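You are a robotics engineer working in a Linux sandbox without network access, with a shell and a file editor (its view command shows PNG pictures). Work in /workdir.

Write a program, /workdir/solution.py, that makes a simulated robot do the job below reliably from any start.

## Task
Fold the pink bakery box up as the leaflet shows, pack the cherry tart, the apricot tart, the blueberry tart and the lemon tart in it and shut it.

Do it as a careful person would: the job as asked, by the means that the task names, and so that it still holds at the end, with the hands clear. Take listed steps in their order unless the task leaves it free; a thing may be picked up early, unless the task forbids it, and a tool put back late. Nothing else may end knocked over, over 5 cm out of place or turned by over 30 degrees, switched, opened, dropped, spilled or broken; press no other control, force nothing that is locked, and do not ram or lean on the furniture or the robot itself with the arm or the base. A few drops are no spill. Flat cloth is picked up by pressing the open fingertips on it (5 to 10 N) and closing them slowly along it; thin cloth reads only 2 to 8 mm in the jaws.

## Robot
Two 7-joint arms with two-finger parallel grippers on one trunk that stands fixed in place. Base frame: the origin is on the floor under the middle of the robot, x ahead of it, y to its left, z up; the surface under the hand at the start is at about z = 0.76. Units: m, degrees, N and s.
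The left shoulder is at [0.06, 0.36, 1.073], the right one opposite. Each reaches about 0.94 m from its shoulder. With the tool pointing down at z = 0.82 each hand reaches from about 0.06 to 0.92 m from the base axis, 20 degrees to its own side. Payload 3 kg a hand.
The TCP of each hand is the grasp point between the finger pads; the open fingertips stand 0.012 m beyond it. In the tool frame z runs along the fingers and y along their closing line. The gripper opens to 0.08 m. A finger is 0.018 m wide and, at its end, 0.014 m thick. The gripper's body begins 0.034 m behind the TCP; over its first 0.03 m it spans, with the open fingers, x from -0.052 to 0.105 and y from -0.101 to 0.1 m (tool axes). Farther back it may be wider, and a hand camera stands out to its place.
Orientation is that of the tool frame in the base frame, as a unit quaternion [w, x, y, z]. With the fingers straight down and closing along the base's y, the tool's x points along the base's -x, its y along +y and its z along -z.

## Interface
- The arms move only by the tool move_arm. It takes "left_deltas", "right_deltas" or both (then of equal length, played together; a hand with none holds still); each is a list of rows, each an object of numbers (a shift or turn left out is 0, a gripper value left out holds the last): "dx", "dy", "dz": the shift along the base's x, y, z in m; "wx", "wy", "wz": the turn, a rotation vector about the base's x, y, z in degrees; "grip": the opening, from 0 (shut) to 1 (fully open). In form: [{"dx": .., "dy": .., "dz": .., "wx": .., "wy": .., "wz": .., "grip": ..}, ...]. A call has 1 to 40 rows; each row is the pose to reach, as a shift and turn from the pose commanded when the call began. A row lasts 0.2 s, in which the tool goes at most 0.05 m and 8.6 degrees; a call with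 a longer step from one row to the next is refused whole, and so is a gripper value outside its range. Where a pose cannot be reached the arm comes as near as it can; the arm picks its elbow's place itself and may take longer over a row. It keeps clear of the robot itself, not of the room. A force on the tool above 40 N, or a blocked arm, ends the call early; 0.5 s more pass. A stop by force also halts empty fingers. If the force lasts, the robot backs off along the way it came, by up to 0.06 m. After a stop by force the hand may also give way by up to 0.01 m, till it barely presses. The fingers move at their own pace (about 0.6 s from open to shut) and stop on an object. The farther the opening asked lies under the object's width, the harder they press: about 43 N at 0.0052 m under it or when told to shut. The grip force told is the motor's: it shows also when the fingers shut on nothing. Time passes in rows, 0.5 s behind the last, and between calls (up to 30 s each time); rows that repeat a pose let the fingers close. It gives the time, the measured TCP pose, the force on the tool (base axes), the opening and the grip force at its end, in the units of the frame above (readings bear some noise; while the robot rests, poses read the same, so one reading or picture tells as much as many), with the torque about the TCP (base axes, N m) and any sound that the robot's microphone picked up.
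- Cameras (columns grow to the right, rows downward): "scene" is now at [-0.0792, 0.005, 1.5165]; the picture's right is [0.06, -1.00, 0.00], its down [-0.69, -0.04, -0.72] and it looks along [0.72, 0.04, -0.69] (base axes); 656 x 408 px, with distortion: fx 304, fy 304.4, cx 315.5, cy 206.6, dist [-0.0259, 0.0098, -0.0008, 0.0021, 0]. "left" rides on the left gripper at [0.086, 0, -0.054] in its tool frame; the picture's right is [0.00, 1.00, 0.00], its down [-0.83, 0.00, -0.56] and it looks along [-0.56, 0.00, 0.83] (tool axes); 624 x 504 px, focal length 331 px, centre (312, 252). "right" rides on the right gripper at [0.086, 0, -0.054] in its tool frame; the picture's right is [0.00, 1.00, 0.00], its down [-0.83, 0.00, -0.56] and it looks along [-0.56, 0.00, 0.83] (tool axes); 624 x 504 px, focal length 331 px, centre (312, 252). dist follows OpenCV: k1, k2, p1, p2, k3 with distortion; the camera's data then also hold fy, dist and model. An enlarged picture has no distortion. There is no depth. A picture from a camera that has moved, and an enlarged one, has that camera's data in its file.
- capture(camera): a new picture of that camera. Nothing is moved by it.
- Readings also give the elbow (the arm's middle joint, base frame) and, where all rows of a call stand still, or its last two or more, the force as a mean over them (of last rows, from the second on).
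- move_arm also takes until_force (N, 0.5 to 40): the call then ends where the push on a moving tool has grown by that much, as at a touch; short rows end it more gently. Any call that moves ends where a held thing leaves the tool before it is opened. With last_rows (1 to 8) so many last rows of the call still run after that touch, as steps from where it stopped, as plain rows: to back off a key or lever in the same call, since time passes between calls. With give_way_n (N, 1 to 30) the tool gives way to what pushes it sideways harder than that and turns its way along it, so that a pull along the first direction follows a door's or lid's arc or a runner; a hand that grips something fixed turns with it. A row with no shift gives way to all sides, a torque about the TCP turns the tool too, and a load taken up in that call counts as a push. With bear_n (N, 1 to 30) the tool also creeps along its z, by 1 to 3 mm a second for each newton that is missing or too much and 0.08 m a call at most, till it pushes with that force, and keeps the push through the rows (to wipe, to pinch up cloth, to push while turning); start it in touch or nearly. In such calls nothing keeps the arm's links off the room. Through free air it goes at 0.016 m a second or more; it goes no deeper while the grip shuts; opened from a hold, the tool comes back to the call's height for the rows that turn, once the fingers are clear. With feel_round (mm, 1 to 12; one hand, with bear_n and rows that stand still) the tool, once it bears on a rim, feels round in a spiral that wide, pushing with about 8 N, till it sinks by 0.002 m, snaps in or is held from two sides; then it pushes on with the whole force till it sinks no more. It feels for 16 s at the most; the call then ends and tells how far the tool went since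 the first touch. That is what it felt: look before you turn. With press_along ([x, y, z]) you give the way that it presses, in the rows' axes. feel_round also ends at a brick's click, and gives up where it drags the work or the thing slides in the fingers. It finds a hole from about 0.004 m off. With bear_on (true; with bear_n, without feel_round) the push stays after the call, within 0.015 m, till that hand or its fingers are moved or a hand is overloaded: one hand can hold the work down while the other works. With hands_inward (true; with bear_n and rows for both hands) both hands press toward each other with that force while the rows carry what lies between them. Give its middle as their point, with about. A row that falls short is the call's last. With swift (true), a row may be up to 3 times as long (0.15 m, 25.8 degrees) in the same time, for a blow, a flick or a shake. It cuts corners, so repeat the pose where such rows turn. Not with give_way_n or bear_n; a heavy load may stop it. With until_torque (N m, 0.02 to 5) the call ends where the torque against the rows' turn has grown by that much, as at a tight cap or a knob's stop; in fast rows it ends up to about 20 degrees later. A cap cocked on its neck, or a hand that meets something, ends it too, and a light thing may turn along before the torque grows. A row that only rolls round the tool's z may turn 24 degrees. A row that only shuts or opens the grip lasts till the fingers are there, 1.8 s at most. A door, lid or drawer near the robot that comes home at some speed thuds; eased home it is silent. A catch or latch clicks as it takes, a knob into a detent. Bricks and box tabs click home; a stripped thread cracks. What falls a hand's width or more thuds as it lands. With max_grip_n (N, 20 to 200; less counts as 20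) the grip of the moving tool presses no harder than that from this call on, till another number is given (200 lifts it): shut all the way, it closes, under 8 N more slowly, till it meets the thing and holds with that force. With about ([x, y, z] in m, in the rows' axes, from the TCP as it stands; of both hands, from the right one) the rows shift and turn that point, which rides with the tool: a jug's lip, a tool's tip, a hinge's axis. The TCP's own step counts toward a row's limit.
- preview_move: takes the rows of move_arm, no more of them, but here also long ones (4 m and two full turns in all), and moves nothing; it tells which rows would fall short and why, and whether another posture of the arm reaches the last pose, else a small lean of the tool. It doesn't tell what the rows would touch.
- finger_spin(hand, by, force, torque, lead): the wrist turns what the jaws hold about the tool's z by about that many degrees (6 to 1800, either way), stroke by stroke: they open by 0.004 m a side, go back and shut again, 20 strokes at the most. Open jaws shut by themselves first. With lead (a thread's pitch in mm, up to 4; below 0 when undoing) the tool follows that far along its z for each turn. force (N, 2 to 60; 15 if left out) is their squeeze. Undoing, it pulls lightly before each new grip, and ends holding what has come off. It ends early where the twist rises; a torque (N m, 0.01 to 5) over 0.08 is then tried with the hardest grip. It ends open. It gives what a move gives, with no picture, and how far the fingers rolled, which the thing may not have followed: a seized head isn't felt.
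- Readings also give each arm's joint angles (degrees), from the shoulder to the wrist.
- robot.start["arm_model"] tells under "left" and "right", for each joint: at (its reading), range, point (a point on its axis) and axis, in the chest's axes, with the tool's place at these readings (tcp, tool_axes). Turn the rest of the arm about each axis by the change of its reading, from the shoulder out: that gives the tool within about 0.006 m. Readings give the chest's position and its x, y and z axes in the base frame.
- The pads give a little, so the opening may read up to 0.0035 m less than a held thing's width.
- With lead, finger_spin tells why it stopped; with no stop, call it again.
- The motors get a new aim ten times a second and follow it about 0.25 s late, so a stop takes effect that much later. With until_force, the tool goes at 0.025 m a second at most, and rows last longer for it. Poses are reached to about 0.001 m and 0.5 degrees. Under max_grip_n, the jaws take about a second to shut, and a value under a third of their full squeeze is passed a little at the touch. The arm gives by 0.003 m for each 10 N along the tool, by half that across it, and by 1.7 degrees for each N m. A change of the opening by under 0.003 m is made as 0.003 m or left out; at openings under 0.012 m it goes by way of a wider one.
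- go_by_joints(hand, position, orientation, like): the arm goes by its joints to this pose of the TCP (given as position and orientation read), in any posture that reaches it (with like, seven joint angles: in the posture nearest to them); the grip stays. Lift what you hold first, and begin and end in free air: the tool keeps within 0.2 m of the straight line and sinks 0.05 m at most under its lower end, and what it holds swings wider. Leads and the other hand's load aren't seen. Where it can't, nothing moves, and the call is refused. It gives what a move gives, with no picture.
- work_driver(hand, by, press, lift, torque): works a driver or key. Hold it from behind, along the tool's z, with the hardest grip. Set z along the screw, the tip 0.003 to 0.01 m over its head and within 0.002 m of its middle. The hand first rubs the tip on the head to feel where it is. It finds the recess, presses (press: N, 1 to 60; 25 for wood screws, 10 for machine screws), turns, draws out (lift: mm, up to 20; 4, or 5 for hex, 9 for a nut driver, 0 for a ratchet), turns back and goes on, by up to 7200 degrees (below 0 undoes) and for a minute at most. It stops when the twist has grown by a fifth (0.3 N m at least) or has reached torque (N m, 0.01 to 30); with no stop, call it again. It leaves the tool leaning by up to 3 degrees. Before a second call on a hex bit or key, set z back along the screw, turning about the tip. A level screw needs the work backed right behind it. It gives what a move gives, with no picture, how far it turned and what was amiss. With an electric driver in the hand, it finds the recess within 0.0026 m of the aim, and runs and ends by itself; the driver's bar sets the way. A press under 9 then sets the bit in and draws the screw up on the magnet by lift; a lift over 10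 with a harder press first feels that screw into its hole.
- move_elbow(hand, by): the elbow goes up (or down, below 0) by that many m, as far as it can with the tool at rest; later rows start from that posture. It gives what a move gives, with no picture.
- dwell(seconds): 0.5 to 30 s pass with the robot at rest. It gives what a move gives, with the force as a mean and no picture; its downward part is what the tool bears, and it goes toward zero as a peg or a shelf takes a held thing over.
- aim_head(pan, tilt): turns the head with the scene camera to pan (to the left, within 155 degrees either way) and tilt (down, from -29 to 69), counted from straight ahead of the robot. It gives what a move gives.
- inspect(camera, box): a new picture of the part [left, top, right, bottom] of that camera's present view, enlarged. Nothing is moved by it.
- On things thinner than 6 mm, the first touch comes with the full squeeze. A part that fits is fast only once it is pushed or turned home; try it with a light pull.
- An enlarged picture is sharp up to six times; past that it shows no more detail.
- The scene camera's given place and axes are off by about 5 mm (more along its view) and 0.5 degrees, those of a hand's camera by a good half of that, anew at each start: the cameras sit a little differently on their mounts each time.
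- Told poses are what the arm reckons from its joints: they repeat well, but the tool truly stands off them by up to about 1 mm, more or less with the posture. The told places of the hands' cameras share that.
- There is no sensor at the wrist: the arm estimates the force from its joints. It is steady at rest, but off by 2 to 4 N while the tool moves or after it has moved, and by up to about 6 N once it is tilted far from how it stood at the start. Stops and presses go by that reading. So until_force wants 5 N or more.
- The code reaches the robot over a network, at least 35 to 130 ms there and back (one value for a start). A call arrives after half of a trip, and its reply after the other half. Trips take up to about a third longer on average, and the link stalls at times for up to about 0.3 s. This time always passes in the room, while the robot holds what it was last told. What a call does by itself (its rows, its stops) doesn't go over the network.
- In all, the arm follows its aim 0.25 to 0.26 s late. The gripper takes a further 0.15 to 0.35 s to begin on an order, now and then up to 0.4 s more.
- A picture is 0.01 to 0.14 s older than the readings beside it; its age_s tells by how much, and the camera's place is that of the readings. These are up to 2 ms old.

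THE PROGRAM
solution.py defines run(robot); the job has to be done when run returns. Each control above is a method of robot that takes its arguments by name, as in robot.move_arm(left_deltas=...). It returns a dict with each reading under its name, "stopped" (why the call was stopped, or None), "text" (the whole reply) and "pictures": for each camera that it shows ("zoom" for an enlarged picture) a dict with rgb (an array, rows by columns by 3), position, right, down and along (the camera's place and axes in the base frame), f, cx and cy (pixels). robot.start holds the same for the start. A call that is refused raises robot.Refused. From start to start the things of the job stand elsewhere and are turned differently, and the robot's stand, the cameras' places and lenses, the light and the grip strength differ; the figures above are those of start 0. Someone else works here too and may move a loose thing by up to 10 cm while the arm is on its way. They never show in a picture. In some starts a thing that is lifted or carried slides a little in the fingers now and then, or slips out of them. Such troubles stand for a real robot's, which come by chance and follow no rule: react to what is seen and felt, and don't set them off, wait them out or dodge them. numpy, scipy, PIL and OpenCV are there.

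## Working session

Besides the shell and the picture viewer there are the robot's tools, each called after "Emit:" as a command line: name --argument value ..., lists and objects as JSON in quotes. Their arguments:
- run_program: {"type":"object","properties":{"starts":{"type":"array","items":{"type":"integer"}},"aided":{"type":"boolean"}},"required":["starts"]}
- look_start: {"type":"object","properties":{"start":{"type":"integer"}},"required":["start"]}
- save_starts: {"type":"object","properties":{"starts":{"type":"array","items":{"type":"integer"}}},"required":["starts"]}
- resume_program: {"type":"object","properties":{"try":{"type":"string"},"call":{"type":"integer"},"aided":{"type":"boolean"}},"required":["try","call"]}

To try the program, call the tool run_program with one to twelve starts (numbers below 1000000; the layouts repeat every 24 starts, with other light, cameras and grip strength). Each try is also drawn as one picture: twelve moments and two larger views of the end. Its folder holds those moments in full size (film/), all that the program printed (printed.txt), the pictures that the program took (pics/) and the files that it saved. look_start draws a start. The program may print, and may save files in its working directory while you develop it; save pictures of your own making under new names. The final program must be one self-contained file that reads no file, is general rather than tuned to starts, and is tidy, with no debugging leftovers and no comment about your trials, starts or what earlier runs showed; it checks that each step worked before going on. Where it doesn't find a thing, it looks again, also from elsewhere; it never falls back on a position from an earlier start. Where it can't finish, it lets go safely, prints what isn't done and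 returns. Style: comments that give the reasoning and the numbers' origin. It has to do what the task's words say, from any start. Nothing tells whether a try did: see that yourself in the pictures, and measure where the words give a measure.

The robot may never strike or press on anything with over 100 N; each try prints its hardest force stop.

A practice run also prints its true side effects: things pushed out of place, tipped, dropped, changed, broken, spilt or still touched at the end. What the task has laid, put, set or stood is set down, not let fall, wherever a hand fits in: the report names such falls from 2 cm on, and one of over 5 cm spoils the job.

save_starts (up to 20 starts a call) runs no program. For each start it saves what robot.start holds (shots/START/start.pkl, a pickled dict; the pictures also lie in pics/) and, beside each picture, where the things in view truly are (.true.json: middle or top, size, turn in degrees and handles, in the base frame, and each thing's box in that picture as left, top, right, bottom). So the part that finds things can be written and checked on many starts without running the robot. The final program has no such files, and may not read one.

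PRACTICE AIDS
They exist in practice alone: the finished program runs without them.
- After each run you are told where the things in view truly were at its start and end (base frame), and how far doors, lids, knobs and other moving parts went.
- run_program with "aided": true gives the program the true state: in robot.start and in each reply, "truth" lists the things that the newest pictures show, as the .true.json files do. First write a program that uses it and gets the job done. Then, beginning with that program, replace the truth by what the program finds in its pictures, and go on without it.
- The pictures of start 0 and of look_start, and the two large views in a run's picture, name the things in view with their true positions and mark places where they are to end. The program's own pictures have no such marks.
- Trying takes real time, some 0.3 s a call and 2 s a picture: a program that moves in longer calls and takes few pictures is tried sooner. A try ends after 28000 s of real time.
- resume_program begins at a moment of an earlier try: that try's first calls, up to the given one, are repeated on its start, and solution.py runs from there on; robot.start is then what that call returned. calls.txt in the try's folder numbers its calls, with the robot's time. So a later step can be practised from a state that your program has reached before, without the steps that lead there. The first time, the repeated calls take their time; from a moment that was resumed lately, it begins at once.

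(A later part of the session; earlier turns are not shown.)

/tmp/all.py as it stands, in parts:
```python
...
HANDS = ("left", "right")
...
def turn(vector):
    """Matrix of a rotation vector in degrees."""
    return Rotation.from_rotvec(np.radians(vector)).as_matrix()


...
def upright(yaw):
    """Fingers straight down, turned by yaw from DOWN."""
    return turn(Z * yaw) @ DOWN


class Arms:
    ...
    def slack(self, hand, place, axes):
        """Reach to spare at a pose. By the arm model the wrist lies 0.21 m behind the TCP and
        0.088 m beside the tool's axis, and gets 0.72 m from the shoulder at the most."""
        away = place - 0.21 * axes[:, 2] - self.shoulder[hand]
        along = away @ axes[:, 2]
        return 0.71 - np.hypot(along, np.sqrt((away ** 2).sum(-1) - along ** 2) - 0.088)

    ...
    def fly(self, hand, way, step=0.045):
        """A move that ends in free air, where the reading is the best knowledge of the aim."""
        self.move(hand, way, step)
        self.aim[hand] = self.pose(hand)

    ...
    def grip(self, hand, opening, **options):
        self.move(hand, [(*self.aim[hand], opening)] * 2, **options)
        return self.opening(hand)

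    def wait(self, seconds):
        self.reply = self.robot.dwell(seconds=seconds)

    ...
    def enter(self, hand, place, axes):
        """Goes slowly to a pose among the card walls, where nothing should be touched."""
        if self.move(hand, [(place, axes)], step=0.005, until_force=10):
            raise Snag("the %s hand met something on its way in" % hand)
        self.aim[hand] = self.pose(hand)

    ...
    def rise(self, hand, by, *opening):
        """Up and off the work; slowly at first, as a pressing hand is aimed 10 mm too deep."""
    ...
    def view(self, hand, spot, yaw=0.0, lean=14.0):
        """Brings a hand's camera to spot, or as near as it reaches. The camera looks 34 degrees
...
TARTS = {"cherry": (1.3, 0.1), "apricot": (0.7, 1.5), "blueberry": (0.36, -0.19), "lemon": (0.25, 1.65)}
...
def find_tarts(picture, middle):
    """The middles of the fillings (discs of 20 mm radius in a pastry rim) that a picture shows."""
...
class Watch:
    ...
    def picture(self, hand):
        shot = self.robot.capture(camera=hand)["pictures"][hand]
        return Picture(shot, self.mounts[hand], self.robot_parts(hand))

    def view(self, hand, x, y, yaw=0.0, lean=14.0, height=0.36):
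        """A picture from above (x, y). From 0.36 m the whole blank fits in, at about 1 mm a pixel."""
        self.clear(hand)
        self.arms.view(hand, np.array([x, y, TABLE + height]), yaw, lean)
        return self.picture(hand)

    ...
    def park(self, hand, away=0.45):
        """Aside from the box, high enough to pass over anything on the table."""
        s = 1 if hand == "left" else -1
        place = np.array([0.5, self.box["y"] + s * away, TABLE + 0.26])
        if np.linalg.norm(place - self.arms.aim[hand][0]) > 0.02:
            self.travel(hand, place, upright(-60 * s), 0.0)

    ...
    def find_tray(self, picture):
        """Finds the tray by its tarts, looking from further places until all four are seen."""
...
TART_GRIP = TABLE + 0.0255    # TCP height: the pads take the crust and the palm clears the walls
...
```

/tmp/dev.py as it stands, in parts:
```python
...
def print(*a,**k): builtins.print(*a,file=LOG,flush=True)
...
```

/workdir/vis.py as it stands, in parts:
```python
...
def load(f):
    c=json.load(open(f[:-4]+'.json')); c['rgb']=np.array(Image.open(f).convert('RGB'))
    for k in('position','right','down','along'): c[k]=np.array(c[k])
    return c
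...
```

```bash
cd /workdir && for r in runs/069_start*; do echo $r; grep "grip<squeeze" $r/trace.txt | awk '{print $1,$3,$5,$(NF-3),$(NF-2)}' | tr '\n' '|'; echo; done; python3 - <<'E'
import glob,pickle
f=sorted(glob.glob('/workdir/runs/069_start25/v*.pkl'))
for g in f[-6:-2]:
    d=pickle.load(open(g,'rb'))
    print(d['n'],{k:v for k,v in d['truth'].items() if k in('bt','ct')})
E
cat ex/dev.py
```

```text
runs/069_start25
357 l 2 0.0384 13.1|377 l 2 0.0387 14.6|382 l 2 0.0378 13.8|404 l 2 0.0384 13.1|409 l 2 0.0375 12.8|427 l 2 0.0447 0.4|431 l 2 0.0438 1.0|448 l 2 0.0435 1.1|467 l 2 0.0435 3.1|468 l 1 0.0435 3.9|
runs/069_start38
337 l 2 0.0432 5.8|360 l 2 0.0439 3.9|391 l 2 0.0432 6.0|413 l 2 0.0428 6.3|
runs/069_start39
336 l 2 0.0392 12.1|341 l 2 0.0433 2.1|360 l 2 0.0394 11.6|382 l 2 0.0454 1.9|404 l 2 0.0446 1.7|
runs/069_start40
337 l 2 0.0437 5.3|356 l 2 0.0433 5.4|375 l 2 0.0437 5.2|394 l 2 0.0398 13.5|
runs/069_start42
357 l 2 0.0455 2.0|376 l 2 0.0458 2.4|395 l 2 0.0458 3.1|414 l 2 0.0458 2.5|
runs/069_start46
347 l 2 0.0458 2.7|366 l 2 0.0451 3.0|385 l 2 0.0456 2.9|404 l 2 0.0393 13.0|
runs/069_start47
346 l 2 0.0454 2.8|365 l 2 0.0454 3.2|384 l 2 0.0454 2.8|403 l 2 0.0456 3.0|
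runs/069_start48
336 l 2 0.045 2.4|356 l 2 0.0458 2.5|375 l 2 0.0456 2.0|379 l 2 0.0442 3.0|400 l 2 0.0454 1.6|
465 {'ct': {'name': 'cherry tart', 'centre': [0.701, -0.098, 0.773], 'size': [0.05, 0.049, 0.02], 'yaw': 23.0, 'tilt': 0, 'foot_top_z': [0.763, 0.783]}, 'bt': {'name': 'blueberry tart', 'centre': [0.631, -0.095, 0.773], 'size': [0.05, 0.049, 0.02], 'yaw': 70.0, 'tilt': 0, 'foot_top_z': [0.763, 0.783]}}
472 {'ct': {'name': 'cherry tart', 'centre': [0.701, -0.098, 0.773], 'size': [0.05, 0.049, 0.02], 'yaw': 23.0, 'tilt': 0, 'foot_top_z': [0.763, 0.783]}, 'bt': {'name': 'blueberry tart', 'centre': [0.631, -0.095, 0.773], 'size': [0.05, 0.049, 0.02], 'yaw': 70.0, 'tilt': 0, 'foot_top_z': [0.763, 0.783]}}
479 {'ct': {'name': 'cherry tart', 'centre': [0.702, -0.097, 0.773], 'size': [0.05, 0.049, 0.02], 'yaw': 23.0, 'tilt': 0, 'foot_top_z': [0.763, 0.783]}, 'bt': {'name': 'blueberry tart', 'centre': [0.632, -0.095, 0.773], 'size': [0.05, 0.049, 0.02], 'yaw': 69.0, 'tilt': 0, 'foot_top_z': [0.763, 0.783]}}
482 {'ct': {'name': 'cherry tart', 'centre': [0.702, -0.097, 0.773], 'size': [0.05, 0.049, 0.02], 'yaw': 23.0, 'tilt': 0, 'foot_top_z': [0.763, 0.783]}, 'bt': {'name': 'blueberry tart', 'centre': [0.632, -0.095, 0.773], 'size': [0.05, 0.049, 0.02], 'yaw': 69.0, 'tilt': 0, 'foot_top_z': [0.763, 0.783]}}
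import builtins, pickle, sys
LOG=open('log.txt','w')
def print(*a,**k): builtins.print(*a,file=LOG,flush=True)
def _ab(k): return ''.join(w[0] for w in k.split()) if ' ' in k else k
def _nm(k): return k if isinstance(k,str) else {'side':'%ss','wing':'%slw','ear':'%s%se'}[k[0]]%(('lr'[k[1]>0],)+(('fb'[k[2]>0],) if len(k)>2 else ()))
_TN={'front wall':'front','wall top':'top','inner wall':'inner','back wall':'back','lid flap':'flap','front flap':'flap'}
class Spy:
    def __init__(s,r): s.r=r; s.start=r.start; s.Refused=r.Refused; s.n=N0; s.truth=None; s.t=0; s.job=None; s.tl=open('trace.txt','w')
    def __getattr__(s,name):
        def f(**k):
            s.n+=1; r=getattr(s.r,name)(**k); s.t=r.get('t',s.t)
            if name=='capture': s.truth=r.get('truth')
            if name=='move_arm':
                fr=sys._getframe(1); st=[]
                while fr and len(st)<9: st.append(fr.f_code.co_name); fr=fr.f_back
                st='<'.join(x for x in st if x not in('play','move','attempt','run','_run','<lambda>','<module>','w'))[:60]
                h='left' if 'left_deltas' in k else 'right'
                builtins.print(s.n,round(s.t,1),h[0],st,len(k[h+'_deltas']),np.round(r[h+'_position'],4).tolist(),r[h+'_force'],r[h+'_opening'],r[h+'_grasp_force'],'q7',round(r[h+'_joint angles'][6]),file=s.tl,flush=True)
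                ex=[l[:130] for l in r['text'].split('\n') if not l.startswith(('t:','left_','right_','chest','head','left joints','right joints','truth','stops so far')) and 'as much as was asked' not in l and l.strip()]
                ex=[l for l in ex if not l.startswith(('bore','pressed'))]
                if ex: print('  >>',s.n,h[0],st,ex)
            return r
        return f
def _truth(spy):
    t=spy.truth
    if not t: return {}
    T={(lambda n:_TN.get(n,_ab(n)))(x['name'].replace('pink bakery box','').strip() or 'box'):x for x in (t['things'] if isinstance(t,dict) else t)}
    if 'top' in T and 'inner' in T: T['inner']=dict(now=T['inner']['now']+T['top']['now'])
    else: T.pop('inner',0)
    T.pop('top',0); return T
_pic=Watch.picture; PICS=[]
def _picture(self,hand):
    p=_pic(self,hand); d=dict(n=self.robot.n,hand=hand,shot=dict(rgb=p.rgb,position=p.place,right=p.axes[0],down=p.axes[1],along=p.axes[2],f=p.f,cx=p.centre[0],cy=p.centre[1]),mount=p.mount.copy(),parts=self.robot_parts(hand),box=dict(self.box),truth=_truth(self.robot))
    pickle.dump(d,open('v%04d.pkl'%self.robot.n,'wb')); return p
Watch.picture=_picture
_match=Watch.match
def _m(self,picture,box,unsure=()):
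    r=_match(self,picture,box,unsure); self.support=r[1]; return r
Watch.match=_m
_look=Watch.look
def _l(self,*unsure,**k):
    try: _look(self,*unsure,**k)
    finally:
        T=_truth(self.robot); b=self.box; e=''
        if 'box' in T: e='err %.1f %.1f %.1f tilt %s'%((b['x']-T['box']['centre'][0])*1e3,(b['y']-T['box']['centre'][1])*1e3,wrap(b['yaw']-T['box']['yaw']),T['box']['tilt'])
        print(' look',self.robot.n,'(%.3f %.3f %.1f) s%.2f'%(b['x'],b['y'],b['yaw'],self.support),e,' '.join(('*' if n in unsure else '')+'%s=%.0f'%(_nm(n),b[n])+('/%.0f'%T[_nm(n)]['now'] if _nm(n) in T and 'now' in T[_nm(n)] else '') for n in PANELS if n in unsure or (n=='inner' and 'front' in unsure) or (n=='lid' and 'back' in unsure) or (_nm(n) in T and abs(T[_nm(n)].get('now',0)-b[n])>3)))
Watch.look=_l
_te=Fold.touch_edge
def _t(self,*a,**k):
    r=_te(self,*a,**k); print('  edge %.1f'%(r*1e3),self.robot.n); return r
Fold.touch_edge=_t
_att=Job.attempt
def _a(self,what,do,done,panels):
    global SKIP
    if SKIP and what!=SKIP: return
    SKIP=None
    st=dict(what=what,n=self.robot.n,box={k:float(v) for k,v in self.box.items()},mounts={h:m.tolist() for h,m in self.mounts.items()},edge=self.edge and float(self.edge),tarts={k:v.tolist() for k,v in self.tarts.items()},tray=self.tray and [x.tolist() for x in self.tray])
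    builtins.print(st,file=open('states.txt','a')); print('==',what,'call',self.robot.n,'t',round(self.robot.t))
    if what==STOP: raise GiveUp('dev stop')
    _att(self,what,do,done,panels)
Job.attempt=_a
_run=run
def run(robot):
    if STATE:
        s=robot.start if 'left_position' in robot.start else robot.dwell(seconds=0.5)
        spy=Spy(robot); spy.n+=s is not robot.start; spy.start={**s,'arm_model':ARM}
        init=Job.__init__
        def _i(self,r):
            init(self,r); self.box=Box(STATE['box']); self.edge=STATE['edge']; self.tarts={k:np.array(v) for k,v in STATE['tarts'].items()}; self.tray=tuple(map(np.array,STATE['tray']))
            for h in HANDS: self.mounts[h][:]=STATE['mounts'][h]
        Job.__init__=_i
    else: spy=Spy(robot)
    try: _run(spy)
    except Exception:
        import traceback; print(traceback.format_exc())
    print('END t',spy.t,'calls',spy.n)
```

```bash
cd /workdir && cat ex/x6.py; cat xp.py; cat bld.sh; ls runs | tail -30 | tr '\n' ' '
```

```text
def go(j,a,peek):
    for h in HANDS: j.mounts[h][:]=0
    j.find_tray(j.view('left',.6,.22))
    for k,name in enumerate(list(TARTS)[1:3]):
        place=j.tarts[name]*[1,1,0]+Z*TART_GRIP
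        others=np.array([j.tarts[o] for o in j.tarts if o!=name])-place
        def room(yaw):
            b=np.maximum(abs(abs(others@upright(yaw))[:,:2]-[0,.038])-[.009,.008],0); return min(np.linalg.norm(b,axis=1).min()-.025,.008)-1e-5*abs(yaw+60)
        yaw=max(range(-90,11,10),key=room); axes=upright(yaw)
        if a.slack('left',place,axes)<0: axes=upright(yaw)@turn(Y*-20)
        a.fly('left',[(place+Z*.085,axes,.06)])
        place=find_tarts(j.picture('left'),place)[name]*[1,1,0]+Z*TART_GRIP
        a.fly('left',[(place+Z*.025,axes)]); a.enter('left',place,axes)
        def rep(): r=a.reply; return '%.1f:%.1f/%.1f'%(r['t']-t0,r['left_opening']*1e3,r['left_grasp_force'])
        for v in range(4):
            t0=a.reply['t']; a.grip('left',.045); L=[rep()]
            for _ in range([7,7,2,2][v]): a.wait(.5); L.append(rep())
            for z in (.004,.012): a.move('left',[(place+Z*z,axes)]); L.append('up '+rep())
            for _ in range(3): a.wait(.5); L.append(rep())
            a.move('left',[(place,axes)],step=.004); a.grip('left',.06); print('T',name[:2],*L)
        a.rise('left',.09)
"""xp.py run-dir stage 'box changes dict' file : experiment build; file defines go(j,a,peek)"""
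import sys,pickle,subprocess
run,stage,ch,fn=sys.argv[1:5]
state=[s for s in map(eval,open(f'runs/{run}/states.txt')) if stage in s['what']][0]; state['box'].update(eval(ch))
arm={h:{'point':pickle.load(open('shots/0/start.pkl','rb'))['arm_model'][h]['point']} for h in('left','right')}
open('/tmp/dev.py','w').write(f"STOP=None; STATE={state!r}; SKIP=None; N0=0; ARM={arm!r}\n"+open('ex/dev.py').read()+open(fn).read()+'''
def _run(spy):
    j=Job(spy); a=j.arms
    def peek(label='',hand='right',names=('front wall','wall top','inner wall')):
        r=a.reply; t=spy.capture(camera=hand)['truth']; t=t['things'] if isinstance(t,dict) else t
        T={x['name'].replace('pink bakery box','').strip():x for x in t}
        print(label,'uvz',((a.pose(hand)[0]-j.box.at(0,0))@j.box.axes*1e3).round(1),'F',r[hand+'_force'],'op',r[hand+'_opening'],r[hand+'_grasp_force'],'clk',a.clicks,[T[n]['now'] if n in T else None for n in names],(T['']['centre'],T['']['tilt']) if '' in T else '')
    go(j,a,peek)
''')
subprocess.run(['./bld.sh','/tmp/dev.py'])
#!/bin/sh
cd /workdir; for f in src/p*.py; do cat $f; printf '\n\n'; done > /tmp/all.py
python3 - "$@" <<'P'
import sys
s=open('/tmp/all.py').read().rstrip()+'\n'
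for f in sys.argv[1:]: s+='\n\n'+open(f).read()
open('/workdir/solution.py','w').write(s)
P
065_start17 065_start20 065_start21 065_start3 065_start5 065_start7 065_start9 066_start14 066_start20 066_start5 066_start9 067_start25 067_start26 067_start28 067_start30 067_start32 067_start34 067_start35 067_start37 068_start20 068_start32 068_start5 069_start25 069_start38 069_start39 069_start40 069_start42 069_start46 069_start47 069_start48 
```

```bash
cd /workdir && cat > ex/x7.py <<'E'
def go(j,a,peek):
    for h in HANDS: j.mounts[h][:]=0
    j.park('right')
    j.find_tray(j.view('left',.6,.22))
    for k,name in enumerate(list(TARTS)):
        place=j.tarts[name]*[1,1,0]+Z*TART_GRIP
        others=np.array([j.tarts[o] for o in j.tarts if o!=name])-place
        def room(yaw):
            b=np.maximum(abs(abs(others@upright(yaw))[:,:2]-[0,.038])-[.009,.008],0); return min(np.linalg.norm(b,axis=1).min()-.025,.008)-1e-5*abs(yaw+60)
        yaw=max(range(-90,11,10),key=room); axes=upright(yaw)
        if a.slack('left',place,axes)<0: axes=upright(yaw)@turn(Y*-20)
        a.fly('left',[(place+Z*.085,axes,.06)])
        place=find_tarts(j.picture('left'),place)[name]*[1,1,0]+Z*TART_GRIP
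        a.fly('left',[(place+Z*.025,axes)]); a.enter('left',place,axes)
        def rep(): r=a.reply; return '%.1f:%.1f/%.1f%s'%(r['t']-t0,r['left_opening']*1e3,r['left_grasp_force'],'!' if r['stopped'] else '')
        seqs=[[[.045]]*3,
              [[.052,.0485,.045]]*3,
              [[.054,.051,.048,.045]]*2+[[.051,.0475,.044]],
              [[.048,.045,.042,.039,.036,.033,.030],[.048,.045,.042]]][k]
        for seq in seqs:
            t0=a.reply['t']; L=[]
            for w in seq:
                a.grip('left',w); L+=['[%.1f]'%(w*1e3),rep()]
                for _ in range(2): a.wait(.5); L.append(rep())
            a.grip('left',.06); print('T',name[:2],*L)
        a.rise('left',.09)
E
python3 xp.py 069_start25 "cherry" "{}" ex/x7.py
```

```text
(no output)
```

Emit:
run_program --starts '[25,39]' --aided true

```text
start 25: the program ran to its end; ended at 163 s after 134 calls; force stops 0; side effects: lemon tart broken; picture: runs/070_start25/film.png
truly, at the start (base frame, m): pink bakery box middle [0.744, -0.37, 0.761], turned 25.0 degrees; cherry tart middle [0.618, 0.205, 0.774], turned 23.0 degrees; pink bakery box inside top [0.743, -0.368, 0.763], turned 25.0 degrees; apricot tart middle [0.699, 0.239, 0.774], turned 46.0 degrees; blueberry tart middle [0.647, 0.139, 0.774], turned 69.0 degrees; lemon tart middle [0.728, 0.173, 0.774], turned 92.0 degrees; pink bakery box left back ear middle [0.595, -0.327, 0.761], turned to 0.0 degrees (shut 90.0, open 0.0); tin tart tray middle [0.673, 0.189, 0.766], turned 23.0 degrees; pink bakery box left lid wing middle [0.561, -0.231, 0.761], turned to 0.0 degrees (shut 90.0, open 0.0); pink bakery box left side middle [0.638, -0.419, 0.761], turned to 0.0 degrees (shut 90.0, open 0.0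); measure button middle [0.657, 0.347, 0.789], slid to -0.0 (shut 0.0, open 0.003); pink bakery box back wall middle [0.7, -0.277, 0.761], turned to -0.0 degrees (shut 90.0, open 0.0); pink bakery box lid middle [0.659, -0.189, 0.761], turned to 0.0 degrees (shut 90.0, open 0.0); laser measure middle [0.675, 0.35, 0.773], turned 8.0 degrees; pink bakery box left front ear middle [0.681, -0.512, 0.761], turned to -0.0 degrees (shut 90.0, open 0.0); pink bakery box lid flap middle [0.62, -0.105, 0.761], turned to 0.0 degrees (shut 90.0, open 0.0)
truly, at the end (base frame, m): pink bakery box middle [0.744, -0.37, 0.761], turned 25.0 degrees; cherry tart middle [0.618, 0.205, 0.774], turned 23.0 degrees; pink bakery box inside top [0.743, -0.368, 0.763], turned 25.0 degrees; apricot tart middle [0.699, 0.239, 0.774], turned 48.0 degrees; blueberry tart middle [0.647, 0.138, 0.774], turned 70.0 degrees; lemon tart middle [0.727, 0.172, 0.774], turned 90.0 degrees; tin tart tray middle [0.673, 0.189, 0.766], turned 23.0 degrees; laser measure middle [0.675, 0.35, 0.773], turned 8.0 degrees; glass water bottle middle [0.985, 0.265, 0.912], turned 20.0 degrees; pink bakery box left side middle [0.638, -0.419, 0.761], turned to 0.0 degrees (shut 90.0, open 0.0); pink bakery box left front ear middle [0.681, -0.512, 0.761], turned to -0.0 degrees (shut 90.0, open 0.0); pink bakery box lid flap middle [0.62, -0.105, 0.761], turned to 0.0 degrees (shut 90.0, open 0.0); pink bakery box left back ear middle [0.595, -0.327, 0.761], turned to 0.0 degrees (shut 90.0, open 0.0); bottle stopper middle [0.985, 0.265, 1.065], turned 20.0 degrees; pink bakery box right lid wing middle [0.754, -0.141, 0.761], turned to 0.0 degrees (shut 90.0, open 0.0); pink bakery box lid middle [0.659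, -0.189, 0.761], turned to 0.0 degrees (shut 90.0, open 0.0)
truly, parts that move: pink bakery box left back ear turns from 90 (shut) to 0 (open) degrees: 0 at the start, 0 to 0 on the way, 0 at the end; pink bakery box left lid wing turns from 90 (shut) to 0 (open) degrees: 0 at the start, 0 to 0 on the way, 0 at the end; pink bakery box left side turns from 90 (shut) to 0 (open) degrees: 0 at the start, 0 to 0 on the way, 0 at the end; measure button slides from 0 (shut) to 3 (open) mm: -0 at the start, -0 to -0 on the way, -0 at the end; pink bakery box back wall turns from 90 (shut) to 0 (open) degrees: -0 at the start, -0 to -0 on the way, -0 at the end; pink bakery box lid turns from 90 (shut) to 0 (open) degrees: 0 at the start, 0 to 0 on the way, 0 at the end; pink bakery box left front ear turns from 90 (shut) to 0 (open) degrees: -0 at the start, -0 to -0 on the way, -0 at the end; pink bakery box lid flap turns from 90 (shut) to 0 (open) degrees: 0 at the start, 0 to 0 on the way, 0 at the end

start 39: the program ran to its end; ended at 157 s after 133 calls; force stops 0; side effects: lemon tart broken; picture: runs/070_start39/film.png
truly, at the start (base frame, m): pink bakery box middle [0.713, -0.301, 0.761], turned -3.0 degrees; cherry tart middle [0.76, 0.222, 0.774], turned -158.0 degrees; pink bakery box inside top [0.713, -0.299, 0.763], turned -3.0 degrees; apricot tart middle [0.678, 0.189, 0.774], turned -135.0 degrees; blueberry tart middle [0.733, 0.289, 0.774], turned -112.0 degrees; lemon tart middle [0.652, 0.256, 0.774], turned -89.0 degrees; pink bakery box left side middle [0.596, -0.295, 0.761], turned to 0.0 degrees (shut 90.0, open 0.0); pink bakery box left back ear middle [0.601, -0.194, 0.761], turned to 0.0 degrees (shut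 90.0, open 0.0); pink bakery box back wall middle [0.718, -0.198, 0.761], turned to -0.0 degrees (shut 90.0, open 0.0); pink bakery box left front ear middle [0.592, -0.398, 0.761], turned to -0.0 degrees (shut 90.0, open 0.0); pink bakery box front wall middle [0.708, -0.403, 0.761], turned to -0.0 degrees (shut 90.0, open 0.0); pink bakery box left lid wing middle [0.616, -0.093, 0.761], turned to 0.0 degrees (shut 90.0, open 0.0); measure button middle [0.657, 0.397, 0.789], slid to -0.0 (shut 0.0, open 0.003); tin tart tray middle [0.706, 0.239, 0.766], turned -158.0 degrees; pink bakery box wall top middle [0.707, -0.432, 0.761], turned to -0.0 degrees (shut 90.0, open 0.0); pink bakery box lid middle [0.722, -0.102, 0.761], turned to 0.0 degrees (shut 90.0, open 0.0)
truly, at the end (base frame, m): pink bakery box middle [0.713, -0.301, 0.761], turned -3.0 degrees; cherry tart middle [0.761, 0.222, 0.774], turned -158.0 degrees; pink bakery box inside top [0.713, -0.299, 0.763], turned -3.0 degrees; apricot tart middle [0.679, 0.189, 0.774], turned -135.0 degrees; blueberry tart middle [0.735, 0.29, 0.774], turned -111.0 degrees; lemon tart middle [0.653, 0.257, 0.774], turned -90.0 degrees; tin tart tray middle [0.706, 0.239, 0.766], turned -158.0 degrees; laser measure middle [0.675, 0.4, 0.773], turned 8.0 degrees; pink bakery box lid flap middle [0.727, -0.009, 0.761], turned to 0.0 degrees (shut 90.0, open 0.0); pink bakery box left front ear middle [0.592, -0.398, 0.761], turned to -0.0 degrees (shut 90.0, open 0.0); pink bakery box inner wall middle [0.706, -0.46, 0.761], turned to -0.0 degrees (shut 90.0, open 0.0); glass water bottle middle [0.985, 0.315, 0.912], turned 20.0 degrees; pink bakery box wall top middle [0.707, -0.432, 0.761], turned to -0.0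 degrees (shut 90.0, open 0.0); pink bakery box front wall middle [0.708, -0.403, 0.761], turned to -0.0 degrees (shut 90.0, open 0.0); pink bakery box left side middle [0.596, -0.295, 0.761], turned to 0.0 degrees (shut 90.0, open 0.0); pink bakery box left lid wing middle [0.616, -0.093, 0.761], turned to 0.0 degrees (shut 90.0, open 0.0)
truly, parts that move: pink bakery box left side turns from 90 (shut) to 0 (open) degrees: 0 at the start, 0 to 0 on the way, 0 at the end; pink bakery box left back ear turns from 90 (shut) to 0 (open) degrees: 0 at the start, 0 to 0 on the way, 0 at the end; pink bakery box back wall turns from 90 (shut) to 0 (open) degrees: -0 at the start, -0 to -0 on the way, -0 at the end; pink bakery box left front ear turns from 90 (shut) to 0 (open) degrees: -0 at the start, -0 to -0 on the way, -0 at the end; pink bakery box front wall turns from 90 (shut) to 0 (open) degrees: -0 at the start, -0 to -0 on the way, -0 at the end; pink bakery box left lid wing turns from 90 (shut) to 0 (open) degrees: 0 at the start, 0 to 0 on the way, 0 at the end; measure button slides from 0 (shut) to 3 (open) mm: -0 at the start, -0 to -0 on the way, -0 at the end; pink bakery box wall top turns from 90 (shut) to 0 (open) degrees: -0 at the start, -0 to -0 on the way, -0 at the end
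```

```bash
cd /workdir; grep "^T" runs/070_start25/log.txt; echo; grep "^T" runs/070_start39/log.txt; cat runs/070_start25/printed.txt | tail
```

```text
T ch [45.0] 1.3:43.2/3.9! 2.4:46.5/1.4 3.5:45.0/0.1
T ch [45.0] 2.0:43.8/1.9 3.2:43.8/2.1 4.3:43.8/2.6
T ch [45.0] 1.5:45.0/0.9! 2.6:45.0/1.9 3.7:45.0/1.3
T ap [52.0] 1.1:51.9/0.2 2.2:51.9/0.0 3.3:51.9/0.0 [48.5] 4.3:48.3/0.3 5.5:48.3/0.3 6.6:48.3/0.8 [45.0] 7.6:38.4/13.5! 8.7:45.3/3.4 9.8:45.3/0.3
T ap [52.0] 1.3:51.6/0.1 2.4:51.6/0.1 3.5:51.6/0.1 [48.5] 4.5:48.6/0.2 5.6:48.6/0.5 6.8:48.6/0.1 [45.0] 8.0:43.2/3.2 9.2:43.5/3.1 10.3:43.5/3.0
T ap [52.0] 1.4:52.5/0.0 2.5:52.5/0.1 3.6:52.5/0.1 [48.5] 4.6:48.6/0.4 5.8:48.3/0.2 6.9:48.3/0.1 [45.0] 8.1:43.2/2.7 9.3:38.7/14.3 10.4:45.6/1.7
T bl [54.0] 1.2:53.4/0.1 2.3:53.4/0.1 3.4:53.4/0.0 [51.0] 4.9:50.4/0.1 6.0:50.4/0.1 7.1:50.4/0.0 [48.0] 8.6:47.7/0.0 9.7:47.7/0.5 10.8:47.7/0.9 [45.0] 12.0:43.5/2.7 13.1:43.5/3.1 14.2:43.5/3.0
T bl [54.0] 1.4:54.6/0.0 2.6:54.6/0.0 3.7:54.6/0.1 [51.0] 5.2:51.6/0.0 6.3:51.6/0.2 7.4:51.6/0.0 [48.0] 8.9:46.2/1.6 10.0:46.2/1.2 11.1:46.2/1.7 [45.0] 13.0:44.7/1.4 14.1:44.7/0.3 15.2:44.7/1.5
T bl [51.0] 1.4:50.7/0.0 2.5:50.7/0.0 3.7:50.7/0.1 [47.5] 4.7:47.7/0.1 5.8:47.7/0.0 6.9:47.7/0.0 [44.0] 8.6:44.1/1.6! 9.7:44.1/1.0 10.8:44.1/1.7
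T le [48.0] 1.3:46.2/1.7 2.3:49.2/0.0 3.5:47.4/1.4 [45.0] 5.4:45.0/2.5 6.5:45.0/2.1 7.6:45.0/2.6 [42.0] 8.9:35.7/14.7! 10.0:42.6/1.7 11.1:42.6/1.5 [39.0] 12.2:37.8/5.6! 13.3:37.8/6.6 14.4:37.8/5.5 [36.0] 15.6:36.6/8.5 16.7:36.9/8.0 17.8:36.9/7.9 [33.0] 19.5:34.5/10.6 20.6:34.5/10.9 21.7:34.5/10.2 [30.0] 23.6:31.5/11.1 24.7:31.5/10.8 25.8:31.5/10.7
T le [48.0] 1.4:47.7/0.1 2.6:47.7/0.1 3.7:47.7/0.1 [45.0] 5.2:44.7/0.0 6.3:44.7/0.0 7.4:44.7/0.0 [42.0] 8.9:41.7/0.1 10.0:41.7/0.1 11.1:41.7/0.1

T ch [45.0] 1.4:45.2/2.3 2.4:45.1/1.7 3.5:45.1/1.9
T ch [45.0] 1.6:44.6/2.0! 2.7:44.6/2.0 3.7:44.6/2.2
T ch [45.0] 1.4:45.4/2.2 2.4:45.4/2.3 3.5:45.4/2.0
T ap [52.0] 1.3:52.3/0.0 2.3:52.3/0.2 3.5:52.3/0.0 [48.5] 4.9:48.4/0.1 6.0:48.4/0.1 7.0:48.4/0.3 [45.0] 8.2:44.2/2.5! 9.2:44.2/2.6 10.3:44.2/3.0
T ap [52.0] 1.2:52.2/0.1 2.2:52.2/0.1 3.3:52.2/0.1 [48.5] 4.7:48.2/0.1 5.8:48.2/0.4 6.8:48.2/0.3 [45.0] 8.3:44.2/3.0! 9.4:44.2/2.3 10.4:44.2/2.2
T ap [52.0] 1.3:52.1/0.0 2.4:52.1/0.0 3.4:52.1/0.1 [48.5] 4.8:48.2/0.0 5.9:48.2/0.1 6.9:48.2/1.2 [45.0] 8.1:45.2/0.9! 9.2:45.4/2.0 10.2:45.4/1.9
T bl [54.0] 1.3:54.4/0.0 2.4:54.4/0.1 3.4:54.4/0.1 [51.0] 4.9:51.4/0.1 5.9:51.4/0.0 7.0:51.4/0.0 [48.0] 7.9:46.8/2.4 9.0:49.2/0.1 10.0:49.2/0.1 [45.0] 11.5:44.5/2.1! 12.5:44.5/2.0 13.6:44.5/2.6
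T bl [54.0] 1.1:54.5/0.0 2.2:54.5/0.1 3.2:54.5/0.0 [51.0] 4.6:50.5/0.0 5.7:50.5/0.1 6.7:50.5/0.0 [48.0] 8.0:47.8/1.1! 9.0:47.8/0.9 10.0:47.8/0.4 [45.0] 11.4:44.4/2.6! 12.4:44.4/2.0 13.5:44.4/2.4
T bl [51.0] 1.4:51.4/0.2 2.4:51.4/0.0 3.4:51.4/0.0 [47.5] 4.4:47.8/0.6 5.4:47.6/0.7 6.5:47.6/0.9 [44.0] 7.8:43.4/2.6! 8.8:43.4/2.9 9.9:43.4/2.7
T le [48.0] 1.2:47.8/0.7! 2.2:47.8/0.6 3.3:47.8/0.5 [45.0] 4.5:44.5/2.2! 5.6:44.5/2.0 6.6:44.5/2.0 [42.0] 8.0:42.7/3.5 9.0:42.7/4.0 10.1:42.7/3.7 [39.0] 11.4:40.1/6.8 12.5:40.1/7.1 13.5:40.1/7.3 [36.0] 15.5:37.9/8.4 16.5:37.9/9.0 17.6:37.9/8.3 [33.0] 18.9:35.5/10.6 20.0:35.5/10.7 21.0:35.5/10.6 [30.0] 22.7:32.6/12.7 23.7:32.6/12.8 24.8:32.6/12.5
T le [48.0] 1.2:47.6/0.1 2.2:47.6/0.1 3.3:47.6/0.1 [45.0] 4.8:44.6/0.0 5.9:44.6/0.0 6.9:44.6/0.0 [42.0] 8.3:41.8/0.4 9.4:41.8/0.1 10.4:41.8/0.4
```

```bash
cd /workdir && python3 - <<'E'
s=open('ex/x7.py').read()
a=s.index("        seqs=["); b=s.index("        a.rise('left',.09)")
s=s[:a]+"""        for w in (.047,.046,.047,.046):
            t0=a.reply['t']; a.grip('left',w); L=['[%.1f]'%(w*1e3),rep()]
            for _ in range(4): a.wait(.5); L.append(rep())
            a.grip('left',.06); print('T',name[:2],*L)
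"""+s[b:]
open('ex/x8.py','w').write(s)
E
python3 xp.py 069_start25 "cherry" "{}" ex/x8.py
```

```text
(no output)
```

Emit:
run_program --starts '[25,38,40,46]' --aided true

```text
start 25: the program ran to its end; ended at 143 s after 120 calls; force stops 0; side effects: none; picture: runs/071_start25/film.png
truly, at the start (base frame, m): pink bakery box middle [0.744, -0.37, 0.761], turned 25.0 degrees; cherry tart middle [0.618, 0.205, 0.774], turned 23.0 degrees; pink bakery box inside top [0.743, -0.368, 0.763], turned 25.0 degrees; apricot tart middle [0.699, 0.239, 0.774], turned 46.0 degrees; blueberry tart middle [0.647, 0.139, 0.774], turned 69.0 degrees; lemon tart middle [0.728, 0.173, 0.774], turned 92.0 degrees; pink bakery box left back ear middle [0.595, -0.327, 0.761], turned to 0.0 degrees (shut 90.0, open 0.0); tin tart tray middle [0.673, 0.189, 0.766], turned 23.0 degrees; pink bakery box left lid wing middle [0.561, -0.231, 0.761], turned to 0.0 degrees (shut 90.0, open 0.0); pink bakery box left side middle [0.638, -0.419, 0.761], turned to 0.0 degrees (shut 90.0, open 0.0); measure button middle [0.657, 0.347, 0.789], slid to -0.0 (shut 0.0, open 0.003); pink bakery box back wall middle [0.7, -0.277, 0.761], turned to -0.0 degrees (shut 90.0, open 0.0); pink bakery box lid middle [0.659, -0.189, 0.761], turned to 0.0 degrees (shut 90.0, open 0.0); laser measure middle [0.675, 0.35, 0.773], turned 8.0 degrees; pink bakery box left front ear middle [0.681, -0.512, 0.761], turned to -0.0 degrees (shut 90.0, open 0.0); pink bakery box lid flap middle [0.62, -0.105, 0.761], turned to 0.0 degrees (shut 90.0, open 0.0)
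truly, at the end (base frame, m): pink bakery box middle [0.744, -0.37, 0.761], turned 25.0 degrees; cherry tart middle [0.618, 0.204, 0.774], turned 23.0 degrees; pink bakery box inside top [0.743, -0.368, 0.763], turned 25.0 degrees; apricot tart middle [0.699, 0.239, 0.774], turned 47.0 degrees; blueberry tart middle [0.646, 0.138, 0.774], turned 69.0 degrees; lemon tart middle [0.727, 0.172, 0.774], turned 91.0 degrees; tin tart tray middle [0.673, 0.189, 0.766], turned 23.0 degrees; laser measure middle [0.675, 0.35, 0.773], turned 8.0 degrees; glass water bottle middle [0.985, 0.265, 0.912], turned 20.0 degrees; pink bakery box left side middle [0.638, -0.419, 0.761], turned to 0.0 degrees (shut 90.0, open 0.0); pink bakery box left front ear middle [0.681, -0.512, 0.761], turned to -0.0 degrees (shut 90.0, open 0.0); pink bakery box lid flap middle [0.62, -0.105, 0.761], turned to 0.0 degrees (shut 90.0, open 0.0); pink bakery box left back ear middle [0.595, -0.327, 0.761], turned to 0.0 degrees (shut 90.0, open 0.0); bottle stopper middle [0.985, 0.265, 1.065], turned 20.0 degrees; pink bakery box right lid wing middle [0.754, -0.141, 0.761], turned to 0.0 degrees (shut 90.0, open 0.0); pink bakery box lid middle [0.659, -0.189, 0.761], turned to 0.0 degrees (shut 90.0, open 0.0)
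truly, parts that move: pink bakery box left back ear turns from 90 (shut) to 0 (open) degrees: 0 at the start, 0 to 0 on the way, 0 at the end; pink bakery box left lid wing turns from 90 (shut) to 0 (open) degrees: 0 at the start, 0 to 0 on the way, 0 at the end; pink bakery box left side turns from 90 (shut) to 0 (open) degrees: 0 at the start, 0 to 0 on the way, 0 at the end; measure button slides from 0 (shut) to 3 (open) mm: -0 at the start, -0 to -0 on the way, -0 at the end; pink bakery box back wall turns from 90 (shut) to 0 (open) degrees: -0 at the start, -0 to -0 on the way, -0 at the end; pink bakery box lid turns from 90 (shut) to 0 (open) degrees: 0 at the start, 0 to 0 on the way, 0 at the end; pink bakery box left front ear turns from 90 (shut) to 0 (open) degrees: -0 at the start, -0 to -0 on the way, -0 at the end; pink bakery box lid flap turns from 90 (shut) to 0 (open) degrees: 0 at the start, 0 to 0 on the way, 0 at the end

start 38: the program ran to its end; ended at 137 s after 119 calls; force stops 0; side effects: none; picture: runs/071_start38/film.png
truly, at the start (base frame, m): pink bakery box middle [0.733, -0.29, 0.761], turned -3.0 degrees; cherry tart middle [0.706, 0.123, 0.774], turned 110.0 degrees; pink bakery box inside top [0.733, -0.288, 0.763], turned -3.0 degrees; apricot tart middle [0.676, 0.206, 0.774], turned 133.0 degrees; blueberry tart middle [0.774, 0.147, 0.774], turned 156.0 degrees; lemon tart middle [0.744, 0.23, 0.774], turned 179.0 degrees; measure button middle [0.657, 0.397, 0.789], slid to -0.0 (shut 0.0, open 0.003); tin tart tray middle [0.725, 0.176, 0.766], turned 110.0 degrees; pink bakery box left back ear middle [0.621, -0.183, 0.761], turned to 0.0 degrees (shut 90.0, open 0.0); laser measure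 middle [0.675, 0.4, 0.773], turned 8.0 degrees; pink bakery box left side middle [0.616, -0.284, 0.761], turned to 0.0 degrees (shut 90.0, open 0.0); pink bakery box left lid wing middle [0.637, -0.082, 0.761], turned to 0.0 degrees (shut 90.0, open 0.0); pink bakery box left front ear middle [0.611, -0.386, 0.761], turned to -0.0 degrees (shut 90.0, open 0.0); pink bakery box back wall middle [0.738, -0.188, 0.761], turned to -0.0 degrees (shut 90.0, open 0.0); pink bakery box lid flap middle [0.748, 0.001, 0.761], turned to 0.0 degrees (shut 90.0, open 0.0); pink bakery box lid middle [0.743, -0.091, 0.761], turned to 0.0 degrees (shut 90.0, open 0.0)
truly, at the end (base frame, m): pink bakery box middle [0.733, -0.29, 0.761], turned -3.0 degrees; cherry tart middle [0.706, 0.123, 0.774], turned 109.0 degrees; pink bakery box inside top [0.733, -0.288, 0.763], turned -3.0 degrees; apricot tart middle [0.677, 0.206, 0.774], turned 133.0 degrees; blueberry tart middle [0.774, 0.147, 0.774], turned 156.0 degrees; lemon tart middle [0.745, 0.23, 0.774], turned 179.0 degrees; tin tart tray middle [0.725, 0.176, 0.766], turned 110.0 degrees; measure button middle [0.657, 0.397, 0.789], slid to -0.0 (shut 0.0, open 0.003); laser measure middle [0.675, 0.4, 0.773], turned 8.0 degrees; glass water bottle middle [0.985, 0.315, 0.912], turned 20.0 degrees; pink bakery box lid flap middle [0.748, 0.001, 0.761], turned to 0.0 degrees (shut 90.0, open 0.0); pink bakery box left front ear middle [0.611, -0.386, 0.761], turned to -0.0 degrees (shut 90.0, open 0.0); bottle stopper middle [0.985, 0.315, 1.065], turned 20.0 degrees; pink bakery box lid middle [0.743, -0.091, 0.761], turned to 0.0 degrees (shut 90.0, open 0.0); pink bakery box inner wall middle [0.725, -0.45, 0.761],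 turned to -0.0 degrees (shut 90.0, open 0.0); pink bakery box left lid wing middle [0.637, -0.082, 0.761], turned to 0.0 degrees (shut 90.0, open 0.0)
truly, parts that move: measure button slides from 0 (shut) to 3 (open) mm: -0 at the start, -0 to -0 on the way, -0 at the end; pink bakery box left back ear turns from 90 (shut) to 0 (open) degrees: 0 at the start, 0 to 0 on the way, 0 at the end; pink bakery box left side turns from 90 (shut) to 0 (open) degrees: 0 at the start, 0 to 0 on the way, 0 at the end; pink bakery box left lid wing turns from 90 (shut) to 0 (open) degrees: 0 at the start, 0 to 0 on the way, 0 at the end; pink bakery box left front ear turns from 90 (shut) to 0 (open) degrees: -0 at the start, -0 to -0 on the way, -0 at the end; pink bakery box back wall turns from 90 (shut) to 0 (open) degrees: -0 at the start, -0 to -0 on the way, -0 at the end; pink bakery box lid flap turns from 90 (shut) to 0 (open) degrees: 0 at the start, 0 to 0 on the way, 0 at the end; pink bakery box lid turns from 90 (shut) to 0 (open) degrees: 0 at the start, 0 to 0 on the way, 0 at the end

start 40: the program ran to its end; ended at 142 s after 119 calls; force stops 0; side effects: none; picture: runs/071_start40/film.png
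truly, at the start (base frame, m): pink bakery box middle [0.729, -0.274, 0.761], turned 2.0 degrees; cherry tart middle [0.685, 0.181, 0.774], turned 109.0 degrees; pink bakery box inside top [0.729, -0.273, 0.763], turned 2.0 degrees; apricot tart middle [0.656, 0.264, 0.774], turned 132.0 degrees; blueberry tart middle [0.753, 0.205, 0.774], turned 155.0 degrees; lemon tart middle [0.724, 0.288, 0.774], turned 178.0 degrees; measure button middle [0.657, 0.397, 0.789], slid to -0.0 (shut 0.0, open 0.003); laser measure middle [0.675, 0.4, 0.773], turned 8.0 degrees; tin tart tray middle [0.705, 0.235, 0.766], turned 109.0 degrees; pink bakery box left back ear middle [0.608, -0.177, 0.761], turned to 0.0 degrees (shut 90.0, open 0.0); pink bakery box left lid wing middle [0.615, -0.076, 0.761], turned to 0.0 degrees (shut 90.0, open 0.0); pink bakery box left side middle [0.612, -0.279, 0.761], turned to 0.0 degrees (shut 90.0, open 0.0); pink bakery box back wall middle [0.725, -0.172, 0.761], turned to -0.0 degrees (shut 90.0, open 0.0); pink bakery box lid middle [0.721, -0.075, 0.761], turned to 0.0 degrees (shut 90.0, open 0.0); pink bakery box left front ear middle [0.616, -0.381, 0.761], turned to -0.0 degrees (shut 90.0, open 0.0); pink bakery box lid flap middle [0.718, 0.017, 0.761], turned to 0.0 degrees (shut 90.0, open 0.0)
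truly, at the end (base frame, m): pink bakery box middle [0.729, -0.274, 0.761], turned 2.0 degrees; cherry tart middle [0.685, 0.181, 0.774], turned 109.0 degrees; pink bakery box inside top [0.729, -0.273, 0.763], turned 2.0 degrees; apricot tart middle [0.656, 0.265, 0.774], turned 132.0 degrees; blueberry tart middle [0.753, 0.204, 0.774], turned 155.0 degrees; lemon tart middle [0.724, 0.288, 0.774], turned 180.0 degrees; tin tart tray middle [0.705, 0.235, 0.766], turned 109.0 degrees; laser measure middle [0.675, 0.4, 0.773], turned 8.0 degrees; glass water bottle middle [0.985, 0.315, 0.912], turned 20.0 degrees; pink bakery box lid flap middle [0.718, 0.017, 0.761], turned to 0.0 degrees (shut 90.0, open 0.0); pink bakery box left front ear middle [0.616, -0.381, 0.761], turned to -0.0 degrees (shut 90.0, open 0.0); bottle stopper middle [0.985, 0.315, 1.065], turned 20.0 degrees; pink bakery box inner wall middle [0.735, -0.434, 0.761], turned to -0.0 degrees (shut 90.0, open 0.0); pink bakery box wall top middle [0.734, -0.406, 0.761], turned to -0.0 degrees (shut 90.0, open 0.0); pink bakery box left side middle [0.612, -0.279, 0.761], turned to 0.0 degrees (shut 90.0, open 0.0); yellow legal pad middle [0.732, 0.645, 0.763], turned 8.0 degrees
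truly, parts that move: measure button slides from 0 (shut) to 3 (open) mm: -0 at the start, -0 to -0 on the way, -0 at the end; pink bakery box left back ear turns from 90 (shut) to 0 (open) degrees: 0 at the start, 0 to 0 on the way, 0 at the end; pink bakery box left lid wing turns from 90 (shut) to 0 (open) degrees: 0 at the start, 0 to 0 on the way, 0 at the end; pink bakery box left side turns from 90 (shut) to 0 (open) degrees: 0 at the start, 0 to 0 on the way, 0 at the end; pink bakery box back wall turns from 90 (shut) to 0 (open) degrees: -0 at the start, -0 to -0 on the way, -0 at the end; pink bakery box lid turns from 90 (shut) to 0 (open) degrees: 0 at the start, 0 to 0 on the way, 0 at the end; pink bakery box left front ear turns from 90 (shut) to 0 (open) degrees: -0 at the start, -0 to -0 on the way, -0 at the end; pink bakery box lid flap turns from 90 (shut) to 0 (open) degrees: 0 at the start, 0 to 0 on the way, 0 at the end

start 46: the program ran to its end; ended at 148 s after 119 calls; force stops 0; side effects: none; picture: runs/071_start46/film.png
truly, at the start (base frame, m): pink bakery box middle [0.715, -0.387, 0.761], turned 19.0 degrees; cherry tart middle [0.711, 0.047, 0.774], turned 106.0 degrees; pink bakery box inside top [0.715, -0.385, 0.763], turned 19.0 degrees; apricot tart middle [0.687, 0.131, 0.774], turned 129.0 degrees; blueberry tart middle [0.78, 0.067, 0.774], turned 152.0 degrees; lemon tart middle [0.756, 0.152, 0.774], turned 175.0 degrees; measure button middle [0.657, 0.297, 0.789], slid to -0.0 (shut 0.0, open 0.003); tin tart tray middle [0.733, 0.099, 0.766], turned 106.0 degrees; laser measure middle [0.675, 0.3, 0.773], turned 8.0 degrees; pink bakery box left back ear middle [0.572, -0.328, 0.761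], turned to 0.0 degrees (shut 90.0, open 0.0); pink bakery box back wall middle [0.682, -0.29, 0.761], turned to -0.0 degrees (shut 90.0, open 0.0); pink bakery box left lid wing middle [0.549, -0.229, 0.761], turned to 0.0 degrees (shut 90.0, open 0.0); pink bakery box left side middle [0.604, -0.424, 0.761], turned to 0.0 degrees (shut 90.0, open 0.0); pink bakery box lid middle [0.651, -0.198, 0.761], turned to -0.0 degrees (shut 90.0, open 0.0); glass water bottle middle [0.985, 0.215, 0.912], turned 20.0 degrees; pink bakery box right back ear middle [0.793, -0.252, 0.761], turned to 0.0 degrees (shut 90.0, open 0.0)
truly, at the end (base frame, m): pink bakery box middle [0.715, -0.387, 0.761], turned 19.0 degrees; cherry tart middle [0.71, 0.045, 0.774], turned 107.0 degrees; pink bakery box inside top [0.715, -0.385, 0.763], turned 19.0 degrees; apricot tart middle [0.686, 0.13, 0.774], turned 129.0 degrees; blueberry tart middle [0.779, 0.066, 0.774], turned 152.0 degrees; lemon tart middle [0.755, 0.151, 0.774], turned 175.0 degrees; tin tart tray middle [0.733, 0.099, 0.766], turned 106.0 degrees; measure button middle [0.657, 0.297, 0.789], slid to -0.0 (shut 0.0, open 0.003); laser measure middle [0.675, 0.3, 0.773], turned 8.0 degrees; glass water bottle middle [0.985, 0.215, 0.912], turned 20.0 degrees; pink bakery box left side middle [0.604, -0.424, 0.761], turned to 0.0 degrees (shut 90.0, open 0.0); pink bakery box left front ear middle [0.638, -0.521, 0.761], turned to -0.0 degrees (shut 90.0, open 0.0); bottle stopper middle [0.985, 0.215, 1.065], turned 20.0 degrees; pink bakery box lid flap middle [0.621, -0.11, 0.761], turned to 0.0 degrees (shut 90.0, open 0.0); pink bakery box left back ear middle [0.572, -0.328, 0.761], turned to 0.0 degrees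 (shut 90.0, open 0.0); pink bakery box right lid wing middle [0.751, -0.161, 0.761], turned to 0.0 degrees (shut 90.0, open 0.0)
truly, parts that move: measure button slides from 0 (shut) to 3 (open) mm: -0 at the start, -0 to -0 on the way, -0 at the end; pink bakery box left back ear turns from 90 (shut) to 0 (open) degrees: 0 at the start, 0 to 0 on the way, 0 at the end; pink bakery box back wall turns from 90 (shut) to 0 (open) degrees: -0 at the start, -0 to -0 on the way, -0 at the end; pink bakery box left lid wing turns from 90 (shut) to 0 (open) degrees: 0 at the start, 0 to 0 on the way, 0 at the end; pink bakery box left side turns from 90 (shut) to 0 (open) degrees: 0 at the start, 0 to 0 on the way, 0 at the end; pink bakery box lid turns from 90 (shut) to 0 (open) degrees: -0 at the start, -0 to -0 on the way, -0 at the end; pink bakery box right back ear turns from 90 (shut) to 0 (open) degrees: 0 at the start, 0 to 0 on the way, 0 at the end; pink bakery box left front ear turns from 90 (shut) to 0 (open) degrees: -0 at the start, -0 to -0 on the way, -0 at the end
```

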